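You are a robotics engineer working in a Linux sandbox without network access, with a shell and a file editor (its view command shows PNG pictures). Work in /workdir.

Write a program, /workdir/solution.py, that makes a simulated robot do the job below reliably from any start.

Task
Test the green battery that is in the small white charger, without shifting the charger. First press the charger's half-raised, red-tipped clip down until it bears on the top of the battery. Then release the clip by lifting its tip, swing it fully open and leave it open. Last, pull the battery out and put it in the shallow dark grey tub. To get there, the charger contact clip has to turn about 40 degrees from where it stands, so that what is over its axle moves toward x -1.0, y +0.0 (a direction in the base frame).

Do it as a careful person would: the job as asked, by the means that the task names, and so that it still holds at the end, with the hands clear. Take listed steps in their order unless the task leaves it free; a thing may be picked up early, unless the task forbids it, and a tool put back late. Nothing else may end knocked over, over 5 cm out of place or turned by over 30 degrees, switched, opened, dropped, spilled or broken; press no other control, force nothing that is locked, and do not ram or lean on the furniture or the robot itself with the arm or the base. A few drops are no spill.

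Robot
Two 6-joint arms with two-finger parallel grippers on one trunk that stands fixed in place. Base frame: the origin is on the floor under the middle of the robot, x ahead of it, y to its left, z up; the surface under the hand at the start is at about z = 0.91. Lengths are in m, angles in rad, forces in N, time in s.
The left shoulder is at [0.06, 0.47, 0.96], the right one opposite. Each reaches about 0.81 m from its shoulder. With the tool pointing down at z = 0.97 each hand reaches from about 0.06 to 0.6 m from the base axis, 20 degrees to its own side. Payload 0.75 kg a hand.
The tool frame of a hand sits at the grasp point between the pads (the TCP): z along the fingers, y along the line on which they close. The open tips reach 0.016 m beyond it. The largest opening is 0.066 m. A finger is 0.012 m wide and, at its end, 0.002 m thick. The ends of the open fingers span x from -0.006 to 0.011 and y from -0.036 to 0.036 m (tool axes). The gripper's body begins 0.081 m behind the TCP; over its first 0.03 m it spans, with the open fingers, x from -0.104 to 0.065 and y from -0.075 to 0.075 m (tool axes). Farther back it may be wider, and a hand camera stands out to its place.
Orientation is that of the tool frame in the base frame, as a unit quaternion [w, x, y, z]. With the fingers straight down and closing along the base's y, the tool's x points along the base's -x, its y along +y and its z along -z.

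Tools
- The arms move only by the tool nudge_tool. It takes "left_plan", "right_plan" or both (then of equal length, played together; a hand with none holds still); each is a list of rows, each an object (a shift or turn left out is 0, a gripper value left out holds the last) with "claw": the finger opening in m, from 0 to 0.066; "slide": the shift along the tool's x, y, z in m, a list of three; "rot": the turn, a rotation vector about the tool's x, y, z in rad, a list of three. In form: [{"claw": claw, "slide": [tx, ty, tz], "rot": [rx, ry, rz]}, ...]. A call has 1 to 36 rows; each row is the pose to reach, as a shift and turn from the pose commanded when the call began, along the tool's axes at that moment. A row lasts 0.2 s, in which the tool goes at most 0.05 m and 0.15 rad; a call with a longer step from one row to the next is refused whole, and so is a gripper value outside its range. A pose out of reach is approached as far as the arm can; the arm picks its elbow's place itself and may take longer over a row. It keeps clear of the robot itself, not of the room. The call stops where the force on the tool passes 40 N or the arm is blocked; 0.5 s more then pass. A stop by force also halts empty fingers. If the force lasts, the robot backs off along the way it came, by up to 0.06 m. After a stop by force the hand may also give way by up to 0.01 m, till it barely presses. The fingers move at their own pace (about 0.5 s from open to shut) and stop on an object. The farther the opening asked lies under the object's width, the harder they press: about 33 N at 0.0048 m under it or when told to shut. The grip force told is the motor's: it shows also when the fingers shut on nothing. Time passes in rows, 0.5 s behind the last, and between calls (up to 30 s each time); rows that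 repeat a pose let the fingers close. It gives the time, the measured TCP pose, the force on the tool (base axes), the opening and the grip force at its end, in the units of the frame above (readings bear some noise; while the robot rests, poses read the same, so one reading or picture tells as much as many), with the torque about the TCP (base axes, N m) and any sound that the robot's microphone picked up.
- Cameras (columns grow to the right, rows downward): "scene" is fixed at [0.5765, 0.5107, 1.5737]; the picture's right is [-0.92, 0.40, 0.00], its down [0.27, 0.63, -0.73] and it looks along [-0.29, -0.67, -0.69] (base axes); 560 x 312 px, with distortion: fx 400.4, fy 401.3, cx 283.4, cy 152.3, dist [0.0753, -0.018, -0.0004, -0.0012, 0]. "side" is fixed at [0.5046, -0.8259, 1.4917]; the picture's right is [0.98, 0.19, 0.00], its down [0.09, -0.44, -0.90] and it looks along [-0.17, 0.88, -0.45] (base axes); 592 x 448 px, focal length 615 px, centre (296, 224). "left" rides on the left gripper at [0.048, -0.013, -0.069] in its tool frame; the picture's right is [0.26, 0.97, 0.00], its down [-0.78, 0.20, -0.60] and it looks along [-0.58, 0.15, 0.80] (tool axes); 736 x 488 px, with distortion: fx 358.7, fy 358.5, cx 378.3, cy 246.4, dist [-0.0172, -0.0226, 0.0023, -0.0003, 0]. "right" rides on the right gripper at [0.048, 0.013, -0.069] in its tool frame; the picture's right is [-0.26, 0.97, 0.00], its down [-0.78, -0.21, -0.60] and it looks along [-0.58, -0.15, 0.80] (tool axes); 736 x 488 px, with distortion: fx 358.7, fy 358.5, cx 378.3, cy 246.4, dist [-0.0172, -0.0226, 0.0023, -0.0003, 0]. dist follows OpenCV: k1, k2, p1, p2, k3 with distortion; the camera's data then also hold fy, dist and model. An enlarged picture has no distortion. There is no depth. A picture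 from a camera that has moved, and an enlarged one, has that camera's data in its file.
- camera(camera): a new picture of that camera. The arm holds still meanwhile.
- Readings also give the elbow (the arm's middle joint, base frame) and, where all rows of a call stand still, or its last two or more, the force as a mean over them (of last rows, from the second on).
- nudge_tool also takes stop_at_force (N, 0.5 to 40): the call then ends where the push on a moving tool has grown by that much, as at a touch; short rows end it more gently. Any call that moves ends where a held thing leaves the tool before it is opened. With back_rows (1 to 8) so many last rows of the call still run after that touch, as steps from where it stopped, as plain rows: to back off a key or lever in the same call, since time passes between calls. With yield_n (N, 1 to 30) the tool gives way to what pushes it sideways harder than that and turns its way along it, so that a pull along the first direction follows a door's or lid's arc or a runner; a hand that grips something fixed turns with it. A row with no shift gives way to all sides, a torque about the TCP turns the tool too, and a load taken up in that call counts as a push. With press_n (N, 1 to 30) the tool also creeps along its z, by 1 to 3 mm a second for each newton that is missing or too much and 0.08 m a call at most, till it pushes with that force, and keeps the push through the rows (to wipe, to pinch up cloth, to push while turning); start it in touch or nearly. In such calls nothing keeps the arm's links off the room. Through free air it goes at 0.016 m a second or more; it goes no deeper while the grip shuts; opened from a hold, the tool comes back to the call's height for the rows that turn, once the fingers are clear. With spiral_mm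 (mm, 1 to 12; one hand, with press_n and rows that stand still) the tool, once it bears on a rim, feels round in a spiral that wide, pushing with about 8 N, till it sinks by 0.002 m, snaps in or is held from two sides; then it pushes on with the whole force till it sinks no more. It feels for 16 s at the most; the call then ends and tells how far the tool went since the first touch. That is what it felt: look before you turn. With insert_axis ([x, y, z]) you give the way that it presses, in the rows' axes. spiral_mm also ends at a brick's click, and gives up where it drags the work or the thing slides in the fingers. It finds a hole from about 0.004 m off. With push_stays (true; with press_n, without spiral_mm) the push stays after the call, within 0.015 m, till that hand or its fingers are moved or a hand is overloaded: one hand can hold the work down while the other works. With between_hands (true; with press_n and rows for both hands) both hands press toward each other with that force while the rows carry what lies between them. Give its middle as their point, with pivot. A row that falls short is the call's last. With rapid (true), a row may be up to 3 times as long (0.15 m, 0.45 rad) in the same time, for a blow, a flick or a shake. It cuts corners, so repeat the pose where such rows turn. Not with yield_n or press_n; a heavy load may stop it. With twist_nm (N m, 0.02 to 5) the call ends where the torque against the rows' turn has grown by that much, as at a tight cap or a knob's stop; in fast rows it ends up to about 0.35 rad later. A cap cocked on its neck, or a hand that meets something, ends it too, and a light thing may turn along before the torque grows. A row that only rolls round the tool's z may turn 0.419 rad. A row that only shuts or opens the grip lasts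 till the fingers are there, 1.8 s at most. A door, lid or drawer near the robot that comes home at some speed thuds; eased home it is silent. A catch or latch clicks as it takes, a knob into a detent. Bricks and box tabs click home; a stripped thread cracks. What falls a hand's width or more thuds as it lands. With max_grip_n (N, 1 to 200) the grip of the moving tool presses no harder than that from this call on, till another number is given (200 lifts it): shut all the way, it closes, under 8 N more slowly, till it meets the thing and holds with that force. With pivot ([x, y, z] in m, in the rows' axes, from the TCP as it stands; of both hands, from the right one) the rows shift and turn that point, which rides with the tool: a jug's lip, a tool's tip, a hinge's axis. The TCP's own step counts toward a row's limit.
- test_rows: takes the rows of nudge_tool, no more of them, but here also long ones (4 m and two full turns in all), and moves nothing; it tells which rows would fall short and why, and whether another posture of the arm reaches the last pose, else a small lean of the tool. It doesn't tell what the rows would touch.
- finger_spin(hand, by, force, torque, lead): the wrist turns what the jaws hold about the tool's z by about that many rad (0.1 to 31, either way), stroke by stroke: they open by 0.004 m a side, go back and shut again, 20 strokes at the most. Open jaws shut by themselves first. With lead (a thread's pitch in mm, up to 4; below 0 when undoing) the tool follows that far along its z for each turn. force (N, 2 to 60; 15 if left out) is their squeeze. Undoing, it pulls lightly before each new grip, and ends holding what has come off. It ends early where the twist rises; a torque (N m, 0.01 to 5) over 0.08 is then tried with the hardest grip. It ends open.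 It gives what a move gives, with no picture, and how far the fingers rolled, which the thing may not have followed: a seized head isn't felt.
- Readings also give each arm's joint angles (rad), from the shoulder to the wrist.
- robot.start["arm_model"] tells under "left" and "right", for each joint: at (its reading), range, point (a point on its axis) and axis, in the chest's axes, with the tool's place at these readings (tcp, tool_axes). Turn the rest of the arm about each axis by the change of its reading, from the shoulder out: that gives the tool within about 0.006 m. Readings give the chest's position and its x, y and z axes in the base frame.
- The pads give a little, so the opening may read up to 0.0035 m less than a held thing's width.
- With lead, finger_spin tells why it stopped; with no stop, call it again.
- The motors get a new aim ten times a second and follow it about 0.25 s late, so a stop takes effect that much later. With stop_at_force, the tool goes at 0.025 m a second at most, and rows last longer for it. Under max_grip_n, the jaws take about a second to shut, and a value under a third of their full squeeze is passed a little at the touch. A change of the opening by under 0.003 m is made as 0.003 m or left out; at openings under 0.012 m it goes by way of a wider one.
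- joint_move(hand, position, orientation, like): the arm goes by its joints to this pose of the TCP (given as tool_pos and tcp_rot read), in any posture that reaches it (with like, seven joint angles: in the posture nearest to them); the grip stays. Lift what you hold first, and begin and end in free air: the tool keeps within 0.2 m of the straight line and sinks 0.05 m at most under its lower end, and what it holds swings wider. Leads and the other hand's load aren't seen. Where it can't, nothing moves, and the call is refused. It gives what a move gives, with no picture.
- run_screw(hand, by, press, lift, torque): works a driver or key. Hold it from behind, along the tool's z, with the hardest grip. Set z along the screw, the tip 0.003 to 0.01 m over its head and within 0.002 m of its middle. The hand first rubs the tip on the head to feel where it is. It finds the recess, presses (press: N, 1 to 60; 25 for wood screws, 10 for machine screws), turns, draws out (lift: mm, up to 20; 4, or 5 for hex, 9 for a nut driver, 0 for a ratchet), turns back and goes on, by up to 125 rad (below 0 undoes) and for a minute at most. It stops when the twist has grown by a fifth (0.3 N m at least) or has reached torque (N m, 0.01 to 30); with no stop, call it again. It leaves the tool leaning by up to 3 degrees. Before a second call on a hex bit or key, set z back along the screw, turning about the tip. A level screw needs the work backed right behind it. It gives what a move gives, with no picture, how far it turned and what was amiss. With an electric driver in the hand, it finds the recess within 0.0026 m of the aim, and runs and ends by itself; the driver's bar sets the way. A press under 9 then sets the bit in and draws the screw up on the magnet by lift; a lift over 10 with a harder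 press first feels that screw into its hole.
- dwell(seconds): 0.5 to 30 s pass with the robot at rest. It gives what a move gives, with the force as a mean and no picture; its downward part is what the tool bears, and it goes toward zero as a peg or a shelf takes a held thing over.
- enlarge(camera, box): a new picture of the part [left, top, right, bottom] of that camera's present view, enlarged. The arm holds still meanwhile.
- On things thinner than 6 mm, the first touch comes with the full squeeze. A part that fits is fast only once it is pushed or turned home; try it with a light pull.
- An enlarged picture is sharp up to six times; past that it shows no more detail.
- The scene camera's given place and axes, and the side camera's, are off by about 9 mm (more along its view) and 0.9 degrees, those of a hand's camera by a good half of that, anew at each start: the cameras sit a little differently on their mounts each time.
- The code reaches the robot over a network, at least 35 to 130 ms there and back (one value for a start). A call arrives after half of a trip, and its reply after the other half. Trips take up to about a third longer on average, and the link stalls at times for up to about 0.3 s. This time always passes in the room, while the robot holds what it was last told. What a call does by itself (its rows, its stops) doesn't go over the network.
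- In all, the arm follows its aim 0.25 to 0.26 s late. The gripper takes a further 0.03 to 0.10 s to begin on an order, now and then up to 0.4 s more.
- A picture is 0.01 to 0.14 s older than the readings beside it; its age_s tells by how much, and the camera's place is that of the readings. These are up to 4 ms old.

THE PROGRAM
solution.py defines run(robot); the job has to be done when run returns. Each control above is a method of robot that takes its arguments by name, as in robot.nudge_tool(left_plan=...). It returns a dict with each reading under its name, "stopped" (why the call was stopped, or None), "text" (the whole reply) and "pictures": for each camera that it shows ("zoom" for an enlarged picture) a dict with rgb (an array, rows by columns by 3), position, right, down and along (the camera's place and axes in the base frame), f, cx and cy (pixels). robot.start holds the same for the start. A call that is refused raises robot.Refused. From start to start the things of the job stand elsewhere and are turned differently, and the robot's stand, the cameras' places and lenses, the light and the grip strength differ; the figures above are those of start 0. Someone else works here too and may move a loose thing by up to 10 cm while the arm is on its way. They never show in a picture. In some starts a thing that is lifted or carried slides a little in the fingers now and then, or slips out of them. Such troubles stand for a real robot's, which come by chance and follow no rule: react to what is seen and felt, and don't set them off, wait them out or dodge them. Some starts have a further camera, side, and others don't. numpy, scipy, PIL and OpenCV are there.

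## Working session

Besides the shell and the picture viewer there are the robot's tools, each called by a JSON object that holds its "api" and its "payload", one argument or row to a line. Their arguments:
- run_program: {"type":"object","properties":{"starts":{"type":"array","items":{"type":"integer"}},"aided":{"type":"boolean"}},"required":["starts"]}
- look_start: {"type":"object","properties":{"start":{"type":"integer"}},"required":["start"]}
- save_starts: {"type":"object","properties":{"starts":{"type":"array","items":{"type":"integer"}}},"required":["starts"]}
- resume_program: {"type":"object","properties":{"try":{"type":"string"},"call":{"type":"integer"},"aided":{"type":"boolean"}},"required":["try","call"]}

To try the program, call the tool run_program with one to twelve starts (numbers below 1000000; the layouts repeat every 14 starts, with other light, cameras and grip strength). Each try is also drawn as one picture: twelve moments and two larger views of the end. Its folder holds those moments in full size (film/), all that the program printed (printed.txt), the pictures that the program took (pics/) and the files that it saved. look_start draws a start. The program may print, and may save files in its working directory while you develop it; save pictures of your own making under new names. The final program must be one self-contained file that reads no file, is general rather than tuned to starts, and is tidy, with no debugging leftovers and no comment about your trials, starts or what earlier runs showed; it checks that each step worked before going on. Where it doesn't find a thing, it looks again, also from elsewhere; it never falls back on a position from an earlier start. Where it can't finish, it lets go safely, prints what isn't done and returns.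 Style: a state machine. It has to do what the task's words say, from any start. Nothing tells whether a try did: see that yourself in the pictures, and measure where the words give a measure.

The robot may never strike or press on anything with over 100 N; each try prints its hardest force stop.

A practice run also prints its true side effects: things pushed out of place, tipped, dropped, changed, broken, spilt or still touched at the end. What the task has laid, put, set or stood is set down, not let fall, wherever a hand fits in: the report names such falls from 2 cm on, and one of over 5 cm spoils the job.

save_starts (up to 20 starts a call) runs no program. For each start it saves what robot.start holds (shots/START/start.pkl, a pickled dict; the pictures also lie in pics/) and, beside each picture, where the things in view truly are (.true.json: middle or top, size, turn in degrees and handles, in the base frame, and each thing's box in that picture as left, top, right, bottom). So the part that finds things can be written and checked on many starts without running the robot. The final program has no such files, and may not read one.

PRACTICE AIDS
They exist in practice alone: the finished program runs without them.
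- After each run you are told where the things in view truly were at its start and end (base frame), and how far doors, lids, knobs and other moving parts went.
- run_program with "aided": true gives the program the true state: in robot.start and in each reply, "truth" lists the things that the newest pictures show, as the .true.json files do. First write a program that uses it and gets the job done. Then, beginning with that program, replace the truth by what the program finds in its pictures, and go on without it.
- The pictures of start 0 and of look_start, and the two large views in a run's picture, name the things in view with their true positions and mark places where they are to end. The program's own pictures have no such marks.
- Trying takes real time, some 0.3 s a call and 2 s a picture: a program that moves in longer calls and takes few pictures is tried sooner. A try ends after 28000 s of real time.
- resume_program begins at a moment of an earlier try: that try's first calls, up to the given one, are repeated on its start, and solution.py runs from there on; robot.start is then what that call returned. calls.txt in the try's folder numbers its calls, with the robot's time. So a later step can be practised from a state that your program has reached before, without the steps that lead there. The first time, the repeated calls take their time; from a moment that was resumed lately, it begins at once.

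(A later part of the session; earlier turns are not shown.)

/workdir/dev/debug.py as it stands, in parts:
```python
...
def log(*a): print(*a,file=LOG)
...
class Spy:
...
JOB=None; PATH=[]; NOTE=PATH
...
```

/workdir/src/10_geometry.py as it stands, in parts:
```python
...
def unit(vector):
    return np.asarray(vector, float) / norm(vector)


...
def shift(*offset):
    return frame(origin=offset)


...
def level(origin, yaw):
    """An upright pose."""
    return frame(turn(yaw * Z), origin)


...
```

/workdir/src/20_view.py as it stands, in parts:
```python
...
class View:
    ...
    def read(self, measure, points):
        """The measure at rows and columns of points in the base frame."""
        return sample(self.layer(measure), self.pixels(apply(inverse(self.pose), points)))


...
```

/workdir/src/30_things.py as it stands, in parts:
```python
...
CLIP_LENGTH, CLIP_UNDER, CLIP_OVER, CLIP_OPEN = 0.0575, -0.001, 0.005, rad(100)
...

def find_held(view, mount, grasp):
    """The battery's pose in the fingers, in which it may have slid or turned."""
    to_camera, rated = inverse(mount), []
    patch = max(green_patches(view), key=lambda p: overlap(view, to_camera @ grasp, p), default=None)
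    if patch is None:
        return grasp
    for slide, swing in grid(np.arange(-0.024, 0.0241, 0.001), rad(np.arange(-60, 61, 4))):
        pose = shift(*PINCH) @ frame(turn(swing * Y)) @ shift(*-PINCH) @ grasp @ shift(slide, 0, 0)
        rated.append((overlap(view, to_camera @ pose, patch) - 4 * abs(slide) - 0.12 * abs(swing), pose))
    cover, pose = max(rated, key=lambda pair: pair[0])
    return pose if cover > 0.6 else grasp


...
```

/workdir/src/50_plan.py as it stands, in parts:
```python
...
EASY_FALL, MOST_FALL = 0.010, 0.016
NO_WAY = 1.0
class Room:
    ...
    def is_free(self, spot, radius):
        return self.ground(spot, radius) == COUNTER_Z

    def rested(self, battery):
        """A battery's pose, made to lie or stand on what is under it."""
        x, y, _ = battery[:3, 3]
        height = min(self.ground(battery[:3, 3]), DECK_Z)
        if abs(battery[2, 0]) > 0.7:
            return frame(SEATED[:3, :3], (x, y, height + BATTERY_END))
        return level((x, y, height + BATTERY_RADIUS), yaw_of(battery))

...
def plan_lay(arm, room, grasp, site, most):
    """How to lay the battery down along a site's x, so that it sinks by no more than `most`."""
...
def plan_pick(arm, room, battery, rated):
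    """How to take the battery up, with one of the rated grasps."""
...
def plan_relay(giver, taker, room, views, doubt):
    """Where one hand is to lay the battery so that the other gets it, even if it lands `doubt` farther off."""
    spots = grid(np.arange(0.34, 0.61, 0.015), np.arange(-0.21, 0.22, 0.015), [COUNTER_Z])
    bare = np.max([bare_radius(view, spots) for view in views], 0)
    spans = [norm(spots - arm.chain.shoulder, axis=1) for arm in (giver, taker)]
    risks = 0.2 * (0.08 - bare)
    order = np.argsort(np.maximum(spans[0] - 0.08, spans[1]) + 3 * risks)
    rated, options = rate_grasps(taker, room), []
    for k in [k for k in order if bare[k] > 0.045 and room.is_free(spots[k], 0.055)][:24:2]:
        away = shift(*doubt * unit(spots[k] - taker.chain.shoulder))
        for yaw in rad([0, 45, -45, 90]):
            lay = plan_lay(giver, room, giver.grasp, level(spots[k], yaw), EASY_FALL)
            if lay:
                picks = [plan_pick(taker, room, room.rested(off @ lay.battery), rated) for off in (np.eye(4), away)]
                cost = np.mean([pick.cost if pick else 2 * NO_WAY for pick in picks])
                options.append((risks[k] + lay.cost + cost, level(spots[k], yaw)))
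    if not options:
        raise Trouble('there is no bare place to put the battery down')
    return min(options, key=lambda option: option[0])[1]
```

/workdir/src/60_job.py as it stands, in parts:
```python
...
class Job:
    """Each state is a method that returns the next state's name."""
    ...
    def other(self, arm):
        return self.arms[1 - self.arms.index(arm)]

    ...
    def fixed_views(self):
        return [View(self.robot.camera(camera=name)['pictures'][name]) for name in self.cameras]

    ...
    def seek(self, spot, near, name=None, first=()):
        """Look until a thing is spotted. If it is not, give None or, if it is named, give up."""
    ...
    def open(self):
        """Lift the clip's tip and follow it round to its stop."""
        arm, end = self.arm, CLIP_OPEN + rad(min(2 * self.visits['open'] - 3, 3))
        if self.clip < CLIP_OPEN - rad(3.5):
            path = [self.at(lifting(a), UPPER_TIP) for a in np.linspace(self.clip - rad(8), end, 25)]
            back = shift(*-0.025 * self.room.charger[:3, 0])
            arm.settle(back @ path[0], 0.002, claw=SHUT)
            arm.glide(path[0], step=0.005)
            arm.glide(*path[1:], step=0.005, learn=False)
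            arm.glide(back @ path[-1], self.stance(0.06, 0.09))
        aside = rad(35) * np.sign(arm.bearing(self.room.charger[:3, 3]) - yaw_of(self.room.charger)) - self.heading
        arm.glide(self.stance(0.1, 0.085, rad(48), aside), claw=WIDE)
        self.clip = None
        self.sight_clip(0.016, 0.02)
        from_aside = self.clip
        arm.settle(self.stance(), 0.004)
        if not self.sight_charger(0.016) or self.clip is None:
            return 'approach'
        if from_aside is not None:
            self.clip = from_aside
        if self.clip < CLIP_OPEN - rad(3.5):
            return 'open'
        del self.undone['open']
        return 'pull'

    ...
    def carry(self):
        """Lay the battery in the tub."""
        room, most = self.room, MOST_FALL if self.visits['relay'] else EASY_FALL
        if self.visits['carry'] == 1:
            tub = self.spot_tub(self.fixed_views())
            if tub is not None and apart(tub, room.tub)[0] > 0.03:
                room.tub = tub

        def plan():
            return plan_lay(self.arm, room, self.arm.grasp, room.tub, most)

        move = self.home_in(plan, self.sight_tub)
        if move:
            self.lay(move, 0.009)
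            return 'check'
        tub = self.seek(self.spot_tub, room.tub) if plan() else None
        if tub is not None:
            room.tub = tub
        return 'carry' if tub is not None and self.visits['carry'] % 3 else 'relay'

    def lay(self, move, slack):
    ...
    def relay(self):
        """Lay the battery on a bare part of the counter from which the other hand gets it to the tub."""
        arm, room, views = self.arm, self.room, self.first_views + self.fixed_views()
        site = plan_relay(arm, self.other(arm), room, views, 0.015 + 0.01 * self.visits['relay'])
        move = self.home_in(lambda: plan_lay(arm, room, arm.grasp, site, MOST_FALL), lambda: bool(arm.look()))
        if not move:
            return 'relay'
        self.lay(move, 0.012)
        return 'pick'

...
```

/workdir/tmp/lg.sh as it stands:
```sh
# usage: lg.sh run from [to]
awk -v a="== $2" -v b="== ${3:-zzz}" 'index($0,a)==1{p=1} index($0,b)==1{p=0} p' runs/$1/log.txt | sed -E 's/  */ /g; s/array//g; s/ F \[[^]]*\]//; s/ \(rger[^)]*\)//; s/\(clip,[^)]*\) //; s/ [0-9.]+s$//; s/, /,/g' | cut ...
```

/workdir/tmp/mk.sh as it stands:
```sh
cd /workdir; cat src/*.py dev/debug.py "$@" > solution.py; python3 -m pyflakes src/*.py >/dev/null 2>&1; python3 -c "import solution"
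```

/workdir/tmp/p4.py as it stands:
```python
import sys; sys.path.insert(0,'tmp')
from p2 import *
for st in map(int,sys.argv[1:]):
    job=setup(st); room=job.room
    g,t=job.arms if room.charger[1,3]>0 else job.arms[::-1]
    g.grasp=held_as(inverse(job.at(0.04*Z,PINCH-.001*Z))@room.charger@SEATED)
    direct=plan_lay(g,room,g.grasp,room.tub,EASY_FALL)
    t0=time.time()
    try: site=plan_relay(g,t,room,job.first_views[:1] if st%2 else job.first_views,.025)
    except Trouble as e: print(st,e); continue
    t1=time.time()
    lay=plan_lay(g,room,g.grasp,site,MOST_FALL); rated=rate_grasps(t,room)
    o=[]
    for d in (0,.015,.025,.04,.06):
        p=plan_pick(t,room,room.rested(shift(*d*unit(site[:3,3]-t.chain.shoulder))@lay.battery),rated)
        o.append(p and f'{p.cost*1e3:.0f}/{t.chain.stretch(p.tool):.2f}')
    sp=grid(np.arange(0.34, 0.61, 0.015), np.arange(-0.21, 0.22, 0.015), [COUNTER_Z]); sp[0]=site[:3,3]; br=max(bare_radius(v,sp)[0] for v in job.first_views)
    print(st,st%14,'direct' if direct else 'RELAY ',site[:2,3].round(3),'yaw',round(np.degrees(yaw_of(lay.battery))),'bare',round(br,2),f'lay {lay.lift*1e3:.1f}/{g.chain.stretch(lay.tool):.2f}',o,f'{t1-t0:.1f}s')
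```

```bash
cd /workdir; python3 - <<'EOF'
p='src/50_plan.py'; s=open(p).read()
a=s.index("    for k in [k for k in order if bare[k]")
s=s[:a]+'''    for k in order[((bare > 0.045) & room.is_free(spots, 0.055))[order]][:24:2]:
        away = shift(*doubt * unit(spots[k] - taker.chain.shoulder))
        for site in (level(spots[k], yaw) for yaw in rad([0, 45, -45, 90])):
            lay = plan_lay(giver, room, giver.grasp, site, EASY_FALL)
            near = lay and plan_pick(taker, room, room.rested(lay.battery), rated)
            if near:
                far = plan_pick(taker, room, room.rested(away @ lay.battery), rated)
                options.append((risks[k] + lay.cost + (near.cost + (far.cost if far else NO_WAY)) / 2, site))
    return min(options, key=lambda option: option[0])[1] if options else None
'''
open(p,'w').write(s)
p='src/60_job.py'; s=open(p).read()
s=s.replace('''        arm, room, views = self.arm, self.room, self.first_views + self.fixed_views()
        site = plan_relay(arm, self.other(arm), room, views, 0.015 + 0.01 * self.visits['relay'])
''','''        arm, room, doubt = self.arm, self.room, 0.015 + 0.01 * self.visits['relay']
        site = self.seek(lambda views: plan_relay(arm, self.other(arm), room, self.first_views + views, doubt),
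                         None, 'a bare place within reach of both hands', self.fixed_views())
''')
s=s.replace('''        tub = self.seek(self.spot_tub, room.tub) if plan() else None
        if tub is not None:
            room.tub = tub
        return 'carry' if tub is not None and self.visits['carry'] % 3 else 'relay'
''','''        tub = self.seek(self.spot_tub, room.tub) if plan() or self.visits['relay'] else None
        if tub is None:
            return 'relay'
        room.tub = tub
        return 'carry' if plan() and self.visits['carry'] % 3 else 'relay'
''')
open(p,'w').write(s)
EOF
python3 tmp/p4.py 408 6 7; sh tmp/mk.sh
```

```text
408 2 RELAY  [ 0.37  -0.075] yaw -45 bare 0.08 lay 3.2/0.85 ['4/0.87', '5/0.90', '6/0.91', '7/0.88', '9/0.91'] 3.5s
6 6 RELAY  [ 0.46  -0.045] yaw -78 bare 0.06 lay 3.2/0.91 ['28/0.91', '30/0.93', '31/0.95', '33/0.93', None] 1.8s
7 7 direct [0.37 0.03] yaw 102 bare 0.08 lay 3.2/0.85 ['46/0.80', '46/0.82', '46/0.84', '46/0.86', '47/0.89'] 2.2s
```

{"api": "run_program", "payload": {
  "starts": [408,409,410,412,415,417,420,422,423,424],
  "aided": true
}}

```text
start 408: the program ran to its end; ended at 154 s after 96 calls; force stops 0; side effects: none; picture: runs/025_start408/film.png
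truly, at the start (base frame, m): charger contact clip middle [0.533, 0.11, 1.008], turned to 45.0 degrees (shut -4.0, open 100.0); rechargeable battery middle [0.538, 0.11, 0.955], turned 90.0 degrees; battery tub top [0.408, -0.194, 0.914], turned 18.0 degrees; teal hand towel middle [0.479, -0.419, 0.913], its own corners [[0.634, -0.567, 0.913], [0.636, -0.285, 0.914], [0.333, -0.277, 0.913], [0.33, -0.559, 0.915]], 100% lying open; battery charger middle [0.525, 0.11, 0.949], turned -90.0 degrees; empty can middle [0.42, 0.5, 0.967], turned 56.0 degrees; battery tub middle [0.408, -0.194, 0.92], turned 18.0 degrees; white hand towel middle [0.479, -0.749, 0.913], its own corners [[0.634, -0.897, 0.913], [0.636, -0.615, 0.913], [0.333, -0.607, 0.913], [0.33, -0.889, 0.915]], 100% lying open; empty can middle [0.42, 0.59, 0.967], turned -101.0 degrees
truly, at the end (base frame, m): charger contact clip middle [0.564, 0.109, 1.018], turned to 99.5 degrees (shut -4.0, open 100.0); rechargeable battery middle [0.405, -0.193, 0.921], turned 96.0 degrees; battery tub top [0.408, -0.194, 0.914], turned 18.0 degrees; empty can middle [0.42, 0.5, 0.967], turned 56.0 degrees; battery tub middle [0.408, -0.194, 0.92], turned 18.0 degrees; teal hand towel middle [0.479, -0.419, 0.913], its own corners [[0.634, -0.567, 0.913], [0.636, -0.285, 0.914], [0.333, -0.277, 0.913], [0.33, -0.559, 0.915]], 100% lying open; empty can middle [0.42, 0.59, 0.967], turned -101.0 degrees; empty can middle [0.42, 0.68, 0.967], turned -143.0 degrees; battery charger middle [0.525, 0.109, 0.949], turned -90.0 degrees
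truly, parts that move: charger contact clip turns from -4 (shut) to 100 (open) degrees: 45 at the start, 0.2 to 99.5 on the way, 99.5 at the end; dehumidifier power button slides from 0 (shut) to 3 (open) mm: -0 at the start, -0 to -0 on the way, -0 at the end; battery charger socket switch turns from -9 (shut) to 9 (open) degrees: 9 at the start, 9 to 9 on the way, 9 at the end
survey approach press open pull carry relay rel z=0.921 pick carry rel z=0.924 check withdraw

start 409: the program ran to its end; ended at 144 s after 91 calls; force stops 0; side effects: none; picture: runs/025_start409/film.png
truly, at the start (base frame, m): charger contact clip middle [0.533, 0.11, 1.008], turned to 45.0 degrees (shut -4.0, open 100.0); rechargeable battery middle [0.538, 0.11, 0.955], turned 90.0 degrees; battery tub top [0.43, -0.189, 0.914], turned -108.0 degrees; battery tub middle [0.43, -0.189, 0.92], turned -108.0 degrees; battery charger middle [0.525, 0.11, 0.949], turned -90.0 degrees; empty can middle [0.42, 0.5, 0.967], turned 56.0 degrees
truly, at the end (base frame, m): charger contact clip middle [0.565, 0.11, 1.018], turned to 99.9 degrees (shut -4.0, open 100.0); rechargeable battery middle [0.431, -0.189, 0.921], turned 162.0 degrees; battery tub top [0.431, -0.19, 0.914], turned -109.0 degrees; empty can middle [0.42, 0.5, 0.967], turned 56.0 degrees; teal hand towel middle [0.479, -0.419, 0.913], its own corners [[0.634, -0.567, 0.913], [0.636, -0.285, 0.914], [0.333, -0.277, 0.913], [0.33, -0.559, 0.915]], 100% lying open; battery tub middle [0.431, -0.19, 0.92], turned -109.0 degrees; empty can middle [0.42, 0.59, 0.967], turned -101.0 degrees; empty can middle [0.42, 0.68, 0.967], turned -143.0 degrees; battery charger middle [0.525, 0.11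, 0.949], turned -90.0 degrees
truly, parts that move: charger contact clip turns from -4 (shut) to 100 (open) degrees: 45 at the start, 0.3 to 99.9 on the way, 99.9 at the end; battery charger socket switch turns from -9 (shut) to 9 (open) degrees: 9 at the start, 9 to 9 on the way, 9 at the end; hand vacuum power button slides from 0 (shut) to 2 (open) mm: -0 at the start, -0 to -0 on the way, -0 at the end
survey approach press open pull carry relay rel z=0.921 pick carry rel z=0.921 check withdraw

start 410: the program ran to its end; ended at 150 s after 92 calls; force stops 0; side effects: none; picture: runs/025_start410/film.png
truly, at the start (base frame, m): charger contact clip middle [0.533, 0.06, 1.008], turned to 45.0 degrees (shut -4.0, open 100.0); rechargeable battery middle [0.538, 0.06, 0.955], turned 90.0 degrees; battery tub top [0.513, -0.193, 0.914], turned -113.0 degrees; battery tub middle [0.513, -0.193, 0.92], turned -113.0 degrees; battery charger middle [0.525, 0.06, 0.949], turned -90.0 degrees; empty can middle [0.42, 0.45, 0.967], turned 56.0 degrees; empty can middle [0.42, 0.54, 0.967], turned -101.0 degrees
truly, at the end (base frame, m): charger contact clip middle [0.565, 0.06, 1.018], turned to 100.0 degrees (shut -4.0, open 100.0); rechargeable battery middle [0.51, -0.193, 0.921], turned -35.0 degrees; battery tub top [0.511, -0.193, 0.914], turned -113.0 degrees; empty can middle [0.42, 0.45, 0.967], turned 56.0 degrees; empty can middle [0.42, 0.54, 0.967], turned -101.0 degrees; teal hand towel middle [0.479, -0.469, 0.913], its own corners [[0.634, -0.617, 0.913], [0.636, -0.335, 0.914], [0.333, -0.327, 0.913], [0.33, -0.609, 0.915]], 100% lying open; empty can middle [0.42, 0.63, 0.967], turned -143.0 degrees; battery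 tub middle [0.511, -0.193, 0.92], turned -113.0 degrees
truly, parts that move: charger contact clip turns from -4 (shut) to 100 (open) degrees: 45 at the start, -0.1 to 100 on the way, 100 at the end; battery charger socket switch turns from -9 (shut) to 9 (open) degrees: 9 at the start, 9 to 9 on the way, 9 at the end; hand vacuum power button slides from 0 (shut) to 2 (open) mm: -0 at the start, -0 to -0 on the way, -0 at the end
survey approach press open pull carry relay rel z=0.921 pick carry rel z=0.921 check withdraw

start 412: the program ran to its end; ended at 146 s after 95 calls; force stops 0; side effects: none; picture: runs/025_start412/film.png
truly, at the start (base frame, m): charger contact clip middle [0.583, 0.16, 1.008], turned to 45.0 degrees (shut -4.0, open 100.0); rechargeable battery middle [0.588, 0.16, 0.955], turned 90.0 degrees; battery tub top [0.611, -0.047, 0.914], turned 115.0 degrees; battery charger middle [0.575, 0.16, 0.949], turned -90.0 degrees; battery tub middle [0.611, -0.047, 0.92], turned 115.0 degrees; empty can middle [0.47, 0.55, 0.967], turned 56.0 degrees; teal hand towel middle [0.529, -0.369, 0.913], its own corners [[0.684, -0.517, 0.913], [0.686, -0.235, 0.914], [0.383, -0.227, 0.913], [0.38, -0.509, 0.915]], 100% lying open
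truly, at the end (base frame, m): charger contact clip middle [0.614, 0.16, 1.018], turned to 100.0 degrees (shut -4.0, open 100.0); rechargeable battery middle [0.622, -0.041, 0.921], turned -148.0 degrees; battery tub top [0.609, -0.048, 0.914], turned 114.0 degrees; empty can middle [0.47, 0.55, 0.967], turned 56.0 degrees; teal hand towel middle [0.529, -0.369, 0.913], its own corners [[0.684, -0.517, 0.913], [0.686, -0.235, 0.914], [0.383, -0.227, 0.913], [0.38, -0.509, 0.915]], 100% lying open; empty can middle [0.47, 0.64, 0.967], turned -101.0 degrees; battery charger middle [0.575, 0.16, 0.949], turned -90.0 degrees
truly, parts that move: charger contact clip turns from -4 (shut) to 100 (open) degrees: 45 at the start, 0.3 to 100 on the way, 100 at the end; battery charger socket switch turns from -9 (shut) to 9 (open) degrees: 9 at the start, 9 to 9 on the way, 9 at the end
survey approach press open pull carry relay rel z=0.922 pick carry rel z=0.926 check withdraw

start 415: the program ran to its end; ended at 156 s after 90 calls; force stops 0; side effects: none; picture: runs/025_start415/film.png
truly, at the start (base frame, m): charger contact clip middle [0.533, 0.11, 1.008], turned to 45.0 degrees (shut -4.0, open 100.0); rechargeable battery middle [0.538, 0.11, 0.955], turned 90.0 degrees; battery tub top [0.512, -0.154, 0.914], turned -105.0 degrees; empty can middle [0.42, 0.68, 0.967], turned -143.0 degrees; empty can middle [0.42, 0.59, 0.967], turned -101.0 degrees; empty can middle [0.42, 0.5, 0.967], turned 56.0 degrees; battery tub middle [0.512, -0.154, 0.92], turned -105.0 degrees; battery charger middle [0.525, 0.11, 0.949], turned -90.0 degrees
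truly, at the end (base frame, m): charger contact clip middle [0.564, 0.11, 1.018], turned to 99.4 degrees (shut -4.0, open 100.0); rechargeable battery middle [0.517, -0.152, 0.921], turned 164.0 degrees; battery tub top [0.514, -0.153, 0.914], turned -105.0 degrees; empty can middle [0.42, 0.5, 0.967], turned 56.0 degrees; teal hand towel middle [0.479, -0.419, 0.913], its own corners [[0.634, -0.567, 0.913], [0.636, -0.285, 0.914], [0.333, -0.277, 0.913], [0.33, -0.559, 0.915]], 100% lying open; empty can middle [0.42, 0.59, 0.967], turned -101.0 degrees; battery tub middle [0.514, -0.153, 0.92], turned -105.0 degrees; empty can middle [0.42, 0.68, 0.967], turned -143.0 degrees; battery charger middle [0.525, 0.11, 0.949], turned -90.0 degrees
truly, parts that move: charger contact clip turns from -4 (shut) to 100 (open) degrees: 45 at the start, -0 to 99.4 on the way, 99.4 at the end; dehumidifier power button slides from 0 (shut) to 3 (open) mm: -0 at the start, -0 to -0 on the way, -0 at the end; battery charger socket switch turns from -9 (shut) to 9 (open) degrees: 9 at the start, 9 to 9 on the way, 9 at the end
survey approach press open pull carry relay rel z=0.921 pick carry rel z=0.921 check withdraw

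start 417: the program ran to its end; ended at 155 s after 93 calls; force stops 0; side effects: none; picture: runs/025_start417/film.png
truly, at the start (base frame, m): charger contact clip middle [0.533, 0.11, 1.008], turned to 45.0 degrees (shut -4.0, open 100.0); rechargeable battery middle [0.538, 0.11, 0.955], turned 90.0 degrees; battery tub top [0.543, -0.03, 0.914], turned -25.0 degrees; battery charger middle [0.525, 0.11, 0.949], turned -90.0 degrees; battery tub middle [0.543, -0.03, 0.92], turned -25.0 degrees; empty can middle [0.42, 0.5, 0.967], turned 56.0 degrees; empty can middle [0.42, 0.59, 0.967], turned -101.0 degrees
truly, at the end (base frame, m): charger contact clip middle [0.563, 0.11, 1.018], turned to 96.6 degrees (shut -4.0, open 100.0); rechargeable battery middle [0.536, -0.028, 0.921], turned 98.0 degrees; battery tub top [0.542, -0.033, 0.914], turned -26.0 degrees; empty can middle [0.42, 0.5, 0.967], turned 56.0 degrees; teal hand towel middle [0.479, -0.419, 0.913], its own corners [[0.634, -0.567, 0.913], [0.636, -0.285, 0.914], [0.333, -0.277, 0.913], [0.33, -0.559, 0.915]], 100% lying open; empty can middle [0.42, 0.59, 0.967], turned -101.0 degrees; empty can middle [0.42, 0.68, 0.967], turned -143.0 degrees; battery charger middle [0.526, 0.11, 0.949], turned -90.0 degrees
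truly, parts that move: charger contact clip turns from -4 (shut) to 100 (open) degrees: 45 at the start, 0.2 to 96.6 on the way, 96.6 at the end; dehumidifier power button slides from 0 (shut) to 3 (open) mm: -0 at the start, -0 to -0 on the way, -0 at the end; battery charger socket switch turns from -9 (shut) to 9 (open) degrees: 9 at the start, 9 to 9 on the way, 9 at the end
survey approach press open pull carry relay rel z=0.92 pick carry rel z=0.925 check withdraw

start 420: the program ran to its end; ended at 161 s after 93 calls; force stops 0; side effects: none; picture: runs/025_start420/film.png
truly, at the start (base frame, m): charger contact clip middle [0.533, 0.16, 1.008], turned to 45.0 degrees (shut -4.0, open 100.0); rechargeable battery middle [0.538, 0.16, 0.955], turned 90.0 degrees; battery tub top [0.506, -0.104, 0.914], turned -14.0 degrees; battery tub middle [0.506, -0.104, 0.92], turned -14.0 degrees; battery charger middle [0.525, 0.16, 0.949], turned -90.0 degrees; empty can middle [0.42, 0.55, 0.967], turned 56.0 degrees; empty can middle [0.42, 0.64, 0.967], turned -101.0 degrees; teal hand towel middle [0.479, -0.369, 0.913], its own corners [[0.634, -0.517, 0.913], [0.636, -0.235, 0.914], [0.333, -0.227, 0.913], [0.33, -0.509, 0.915]], 100% lying open; dehumidifier power button middle [0.71, 0.41, 1.292], slid to -0.0 (shut 0.0, open 0.003)
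truly, at the end (base frame, m): charger contact clip middle [0.564, 0.16, 1.018], turned to 100.0 degrees (shut -4.0, open 100.0); rechargeable battery middle [0.507, -0.104, 0.921], turned 76.0 degrees; battery tub top [0.506, -0.105, 0.914], turned -14.0 degrees; empty can middle [0.42, 0.55, 0.967], turned 56.0 degrees; teal hand towel middle [0.479, -0.369, 0.913], its own corners [[0.634, -0.517, 0.913], [0.636, -0.235, 0.914], [0.333, -0.227, 0.913], [0.33, -0.509, 0.915]], 100% lying open; empty can middle [0.42, 0.64, 0.967], turned -101.0 degrees; battery charger middle [0.525, 0.16, 0.949], turned -90.0 degrees; battery tub middle [0.506, -0.105, 0.92], turned -14.0 degrees
truly, parts that move: charger contact clip turns from -4 (shut) to 100 (open) degrees: 45 at the start, -0 to 100 on the way, 100 at the end; dehumidifier power button slides from 0 (shut) to 3 (open) mm: -0 at the start, -0 to -0 on the way, -0 at the end; battery charger socket switch turns from -9 (shut) to 9 (open) degrees: 9 at the start, 9 to 9 on the way, 9 at the end
survey approach press open pull carry relay rel z=0.92 pick carry rel z=0.921 check withdraw

start 422: the program ran to its end; ended at 139 s after 89 calls; force stops 0; side effects: none; picture: runs/025_start422/film.png
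truly, at the start (base frame, m): charger contact clip middle [0.533, 0.11, 1.008], turned to 45.0 degrees (shut -4.0, open 100.0); rechargeable battery middle [0.538, 0.11, 0.955], turned 90.0 degrees; battery tub top [0.408, -0.194, 0.914], turned 18.0 degrees; battery tub middle [0.408, -0.194, 0.92], turned 18.0 degrees; battery charger middle [0.525, 0.11, 0.949], turned -90.0 degrees; empty can middle [0.42, 0.5, 0.967], turned 56.0 degrees; empty can middle [0.42, 0.59, 0.967], turned -101.0 degrees
truly, at the end (base frame, m): charger contact clip middle [0.565, 0.109, 1.018], turned to 99.9 degrees (shut -4.0, open 100.0); rechargeable battery middle [0.41, -0.194, 0.921], turned 120.0 degrees; battery tub top [0.408, -0.195, 0.914], turned 18.0 degrees; empty can middle [0.42, 0.5, 0.967], turned 56.0 degrees; battery tub middle [0.408, -0.195, 0.92], turned 18.0 degrees; teal hand towel middle [0.479, -0.419, 0.913], its own corners [[0.634, -0.567, 0.913], [0.636, -0.285, 0.914], [0.333, -0.277, 0.913], [0.33, -0.559, 0.915]], 100% lying open; empty can middle [0.42, 0.59, 0.967], turned -101.0 degrees; empty can middle [0.42, 0.68, 0.967], turned -143.0 degrees; battery charger middle [0.525, 0.109, 0.949], turned -90.0 degrees
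truly, parts that move: charger contact clip turns from -4 (shut) to 100 (open) degrees: 45 at the start, 0.1 to 99.9 on the way, 99.9 at the end; dehumidifier power button slides from 0 (shut) to 3 (open) mm: -0 at the start, -0 to -0 on the way, -0 at the end; battery charger socket switch turns from -9 (shut) to 9 (open) degrees: 9 at the start, 9 to 9 on the way, 9 at the end
survey approach press open pull carry relay rel z=0.922 pick carry rel z=0.921 check withdraw

start 423: the program ran to its end; ended at 142 s after 91 calls; force stops 0; side effects: none; picture: runs/025_start423/film.png
truly, at the start (base frame, m): charger contact clip middle [0.533, 0.11, 1.008], turned to 45.0 degrees (shut -4.0, open 100.0); rechargeable battery middle [0.538, 0.11, 0.955], turned 90.0 degrees; battery tub top [0.43, -0.189, 0.914], turned -108.0 degrees; empty can middle [0.42, 0.68, 0.967], turned -143.0 degrees; empty can middle [0.42, 0.59, 0.967], turned -101.0 degrees; battery tub middle [0.43, -0.189, 0.92], turned -108.0 degrees; empty can middle [0.42, 0.5, 0.967], turned 56.0 degrees; battery charger middle [0.525, 0.11, 0.949], turned -90.0 degrees; teal hand towel middle [0.479, -0.419, 0.913], its own corners [[0.634, -0.567, 0.913], [0.636, -0.285, 0.914], [0.333, -0.277, 0.913], [0.33, -0.559, 0.915]], 100% lying open
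truly, at the end (base frame, m): charger contact clip middle [0.565, 0.11, 1.018], turned to 99.2 degrees (shut -4.0, open 100.0); rechargeable battery middle [0.427, -0.189, 0.921], turned 174.0 degrees; battery tub top [0.426, -0.189, 0.914], turned -108.0 degrees; empty can middle [0.42, 0.5, 0.967], turned 56.0 degrees; teal hand towel middle [0.479, -0.419, 0.913], its own corners [[0.634, -0.567, 0.913], [0.636, -0.285, 0.914], [0.333, -0.277, 0.913], [0.33, -0.559, 0.915]], 100% lying open; battery tub middle [0.426, -0.189, 0.92], turned -108.0 degrees; empty can middle [0.42, 0.59, 0.967], turned -101.0 degrees; empty can middle [0.42, 0.68, 0.967], turned -143.0 degrees; battery charger middle [0.526, 0.11, 0.949], turned -90.0 degrees
truly, parts that move: charger contact clip turns from -4 (shut) to 100 (open) degrees: 45 at the start, 0.1 to 99.2 on the way, 99.2 at the end; dehumidifier power button slides from 0 (shut) to 3 (open) mm: -0 at the start, -0 to -0 on the way, -0 at the end; battery charger socket switch turns from -9 (shut) to 9 (open) degrees: 9 at the start, 9 to 9 on the way, 9 at the end
survey approach press open pull carry relay rel z=0.921 pick carry rel z=0.921 check withdraw

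start 424: the program ran to its end; ended at 150 s after 94 calls; force stops 0; side effects: none; picture: runs/025_start424/film.png
truly, at the start (base frame, m): charger contact clip middle [0.533, 0.06, 1.008], turned to 45.0 degrees (shut -4.0, open 100.0); rechargeable battery middle [0.538, 0.06, 0.955], turned 90.0 degrees; battery tub top [0.513, -0.193, 0.914], turned -113.0 degrees; battery tub middle [0.513, -0.193, 0.92], turned -113.0 degrees; battery charger middle [0.525, 0.06, 0.949], turned -90.0 degrees; empty can middle [0.42, 0.45, 0.967], turned 56.0 degrees
truly, at the end (base frame, m): charger contact clip middle [0.563, 0.059, 1.018], turned to 98.2 degrees (shut -4.0, open 100.0); rechargeable battery middle [0.514, -0.189, 0.921], turned 157.0 degrees; battery tub top [0.513, -0.193, 0.914], turned -113.0 degrees; empty can middle [0.42, 0.45, 0.967], turned 56.0 degrees; empty can middle [0.42, 0.54, 0.967], turned -101.0 degrees; teal hand towel middle [0.479, -0.469, 0.913], its own corners [[0.634, -0.617, 0.913], [0.636, -0.335, 0.914], [0.333, -0.327, 0.913], [0.33, -0.609, 0.915]], 100% lying open; empty can middle [0.42, 0.63, 0.967], turned -143.0 degrees; battery tub middle [0.513, -0.193, 0.92], turned -113.0 degrees
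truly, parts that move: charger contact clip turns from -4 (shut) to 100 (open) degrees: 45 at the start, 0.3 to 98.2 on the way, 98.2 at the end; dehumidifier power button slides from 0 (shut) to 3 (open) mm: -0 at the start, -0 to -0 on the way, -0 at the end; battery charger socket switch turns from -9 (shut) to 9 (open) degrees: 9 at the start, 9 to 9 on the way, 9 at the end
survey approach press open pull carry relay rel z=0.921 pick carry rel z=0.922 check withdraw
```

```bash
cd /workdir; for f in runs/02[0-5]*/log.txt; do echo -n "$(echo $f | cut -d/ -f2) "; grep -E "find_held|^== (carry|pick)" $f | sed -E 's/ +/ /g; s/array//; s/ [0-9.]+s$//; s/find_held//; s/== (carry|pick).*/|/; s/[()]//g; s/, .., /,/; s/ 0\. ?,//; s/'"''"'//' | uniq | tr -d '\n'; echo; done | cut -c1-220; sh tmp/lg.sh 025_start417 open relay
```

```text
021_start201 |  [12.3, 14.9], 39.2, 
021_start209 
021_start324 |  [13.8, 13.5], 34.9, |  [2.8, 9. ], 168.0, 
021_start369 |  [11.7, 12.4], 35.0,   [12.1, 13.7], 39.0, 
022_start209 
022_start346 |  [11.5, 13.4], 35.2,   [11.9, 14.7], 39.2, 
022_start350 |  [12.3, 13.9], 35.1, |  [ 2.5, 10.6], -155.0, 
022_start357 |  [17.3, 16.6], 35.0, 
022_start373 |  [11.1, 14.1], 35.3, |  [ 3.4, 11. ], -155.0, 
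022_start374 |  [11.2, 13.2], 35.2, 
023_start209 |  [14.4, 16.6], 43.2,   [15. , 15.8], 39.2,   [15.1, 17.3], 43.2, 
023_start400 |  [12.6, 16.1], 39.0, 
023_start401 |  [12. , 13.2], 35.1, |  [0.7, 9.7], -155.0, 
023_start402 |  [13.9, 12.5], 30.7,   [13.6, 13.3], 34.7, 
023_start403 |  [13.,15.], 39.0, |  [1.7, 9.1], 172.0,   [0.9, 9.4], 168.0,   [1.7, 9.1], 172.0, 
023_start404 |  [13.9, 16.6], 43.2,   [14.5, 15.8], 39.2, 
023_start405 |  [13.9, 14.5], 39.1, 
023_start406 |  [13. , 13.2], 35.4,   [13.4, 14.6], 39.4, |  [ 1.6, 10.1], -155.0, 'same'
023_start407 |  [12.4, 12.8], 31.3, 
023_start408 |  [13. , 14.1], 39.1, |  [0.7, 9.7], 25.0,   [-0.2, 9.3], 25.0, |  [ 1.7, 10.4], 44.0,   [ 2.,11.], 52.0, |  [ 2.6, 11.8], 52.0, |  [1.1, 9.8], 40.0, 
025_start408 |  [12.9, 13.4], 39.2,   [13.6, 14. ], 39.2, |  [-0.2, 9.4], 172.0, 
025_start409 |  [12.1, 12.7], 35.3, |  [0.7, 9.7], -155.0, 
025_start410 |  [11.7, 13.1], 35.3, |  [4.4, 9.3], 8.0,   [4.7, 8.9], -4.0,   [5.7, 8.8], -4.0, 
025_start412 |  [14.3, 14.9], 35.0, |  [11.6, 14.8], -155.0, 
025_start415 |  [11.4, 14.4], 39.0, |  [ 1.6, 10.1], -155.0, 'same'
025_start417 |  [12.8, 12.9], 35.1, |  [ 3.4, 11. ], -155.0,   [ 3.2, 11. ], -151.0, 
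025_start420 |  [12.7, 13.3], 35.1, |  [ 4.3, 11.4], -155.0, 
025_start422 |  [12.2, 12.6], 31.1, |  [3.6, 9. ], -0.0,   [4.6, 9. ], -0.0, 
025_start423 |  [13.7, 14.2], 34.9, |  [3.5, 9.1], 8.0,   [4.5, 9.1], 4.0, 
025_start424 |  [11.4, 13.4], 35.1, |  [ 1.8, 10.2], -159.0,   [ 1.,10.], -163.0, 
== open left 26.2
 l t 27.7 2 to [0.46 0.095 0.975] err [ 0.8 -0.7 1. ] w 0.0034 
 l t 29.7 5 to [0.485 0.095 0.975] err [-1.4 0.7 -1. ] w 0.0034 
 l t 35.7 25 to [0.541 0.095 1.038] err [-0.4 -0.1 -0.3] w 0.0034 
 l t 37.8 6 to [0.469 0.095 1.021] err [-0.6 -1.1 0.2] w 0.0034 
 l t 40.6 9 to [0.447 0.152 1.016] err [ 0.5 -0.3 -0.1] w 0.0657 
 pic 21 left (tery,[0.538,0.11,0.955],0,90.0) (tub*,[0.543,-0.03,0.914],None,-25.0)
 track_charger (1.0,0.81)
 clip_angle 96.8
 shows_green True
 l t 43.6 9 to [0.439 0.095 0.991] err [1. 0.1 0.1] w 0.0657 
 pic 23 left (tery,[0.538,0.11,0.955],0,90.0) (tub*,[0.543,-0.03,0.914],None,-25.0)
 track_charger (1.0,0.76)
 clip_angle 96.8
 shows_green True
 located [0.5303 0.0951 0.9265] yaw 0.0 rise -4.1 lean [0.1 2. 3.3]
== pull left 43.6
 l t 45.6 4 to [0.495 0.095 0.98 ] err [ 0.8 -0.5 0.6] w 0.0295 
 l t 48.0 7 to [0.526 0.095 0.977] err [0.7 0.6 0.6] w 0.0295 
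 grip 0.0 0.0127 33.1
 l t 51.3 5 to [0.526 0.095 0.992] err [-0.6 0.4 0.8] w 0.0127 
 pic 28 left (tery,[0.537,0.11,0.97],1,90.0) (tub*,[0.543,-0.03,0.914],None,-25.0)
 shows_green True
 l t 53.0 3 to [0.526 0.095 1.007] err [-0.8 -0.1 -0.3] w 0.0127 
 l t 55.1 6 to [0.47 0.095 1.006] err [-1.4 -0.1 -0.6] w 0.0127 
== carry left 55.1
 pic 31 scene (tery,[0.481,0.11,0.983],0,90.0) (tub*,[0.543,-0.03,0.914],None,-25.0)
 pic 32 side (tery,[0.481,0.11,0.983],0,90.0) (tub*,[0.543,-0.03,0.914],None,-25.0)
 find_tub None
 find_tub None
 plan None
```

```bash
cd /workdir; python3 - <<'EOF'
import glob,re
o=[]
for f in sorted(glob.glob('runs/02[0-5]*/log.txt')):
    L=open(f).read()
    if '== open' not in L: continue
    seg=L.split('== open')[1].split('==')[0]
    t=re.findall(r'\(clip,([-\d.]+)',seg); m=re.findall(r'clip_angle ([-\d.]+)',seg)
    o.append((f.split('/')[1][9:],t[:1],m))
print(o)
EOF
grep -m2 "clip" runs/025_start417/log.txt
```

```text
[('201', ['99.1'], ['100.3', '100.5']), ('324', ['100.0'], ['100.1', '99.5']), ('369', ['99.7'], ['100.3', '99.2']), ('209', ['0.3'], ['-1.5', '-3.2']), ('346', ['98.5'], ['99.5', '98.1']), ('350', ['99.9'], ['100.2', '99.8']), ('357', ['100.0'], ['99.0', '99.2']), ('373', ['99.5'], ['99.8', '98.0']), ('374', ['100.0'], ['100.1', '100.3']), ('209', ['98.6'], ['98.8', '98.8']), ('400', ['100.0'], ['100.9', '100.6']), ('401', ['100.0'], ['100.5', '100.1']), ('402', ['98.4'], ['99.0', '98.8']), ('403', ['97.7'], ['98.1', '98.0']), ('404', ['98.1'], ['98.4', '97.8']), ('405', ['99.0'], ['99.8', '98.8']), ('406', ['99.3'], ['99.7', '98.7']), ('407', ['100.0'], ['100.4', '99.1']), ('408', ['100.0'], ['100.2', '99.4']), ('408', ['99.5'], ['100.1', '98.9']), ('409', ['99.9'], ['99.9', '100.7']), ('410', ['100.0'], ['100.8', '98.9']),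 ('412', ['100.0'], ['100.5', '99.8']), ('415', ['99.4'], ['100.1', '99.2']), ('417', ['96.6'], ['96.8', '96.8']), ('420', ['100.0'], ['100.2', '100.0']), ('422', ['99.9'], ['100.2', '99.8']), ('423', ['99.2'], ['100.1', '98.9']), ('424', ['98.2'], ['98.9', '98.5'])]
  pic 5 left (clip,45.0) (tery,[0.538,0.11,0.955],0,90.0) (rger,[0.525,0.11,0.949],0,-90.0) (tub*,[0.543,-0.03,0.914],None,-25.0)
    clip_angle 45.2 0.0s
```

```bash
cd /workdir; python3 - <<'EOF'
p='src/60_job.py'; s=open(p).read()
s=s.replace('''        arm, end = self.arm, CLIP_OPEN + rad(min(2 * self.visits['open'] - 3, 3))
        if self.clip < CLIP_OPEN - rad(3.5):
''','''        arm, again = self.arm, min(self.visits['open'] - 1, 2)
        if self.clip < CLIP_OPEN - rad(2):
            end = CLIP_OPEN + rad(2 * again)
''')
s=s.replace('''        if self.clip < CLIP_OPEN - rad(3.5):
            return 'open'
''','''        if self.clip < CLIP_OPEN - rad(2 + 1.5 * again):
            return 'open'
''')
open(p,'w').write(s)
EOF
cat > dev/inject.py <<'EOF'

# practice only: lets the battery fall at a random moment, and makes the first swing of the clip short
import zlib
_spy=Spy.__getattr__
INJ={'left':None,'done':0}
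def spy(s,k):
    f=_spy(s,k)
    if k!='nudge_tool': return f
    def g(**a):
        if INJ['left'] is None:
            rng=np.random.default_rng(zlib.crc32(s._r.start['pictures']['scene']['rgb'].tobytes()))
            INJ['left']=int(rng.integers(8,85)); INJ['again']=int(rng.integers(10,120))
        key,rows=next(iter(a.items())); arm=JOB.arm
        if arm.grasp is not None and key.startswith(arm.hand) and 'claw' not in rows[0] and INJ['done']<2:
            if INJ['left']<len(rows):
                i=min(INJ['left'],max(len(rows)-3,0)); INJ['done']+=1; INJ['left']=INJ['again']
                for j,r in enumerate(rows): 
                    if j>=i: r['claw']=.024 if j<i+2 else 0.0
                f(**a); r=f(**{key:[{'claw':0.0}]*3}); PATH.append(f"DROP@{np.round(r[arm.hand+'_tool_pos'],2).tolist()}"); log('  DROP',i,len(rows)); return r
            INJ['left']-=len(rows)
        return f(**a)
    return g
Spy.__getattr__=spy
_open=Job.open; _lifting=lifting
def short_open(s):
    global lifting
    if s.visits['open']==1: lifting=lambda a:_lifting(min(a,rad(np.random.uniform(85,85.01)+INJ['again']%11)))
    try: return _open(s)
    finally: lifting=_lifting
Job.open=short_open
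EOF
sh tmp/mk.sh dev/inject.py
```

```text
(no output)
```

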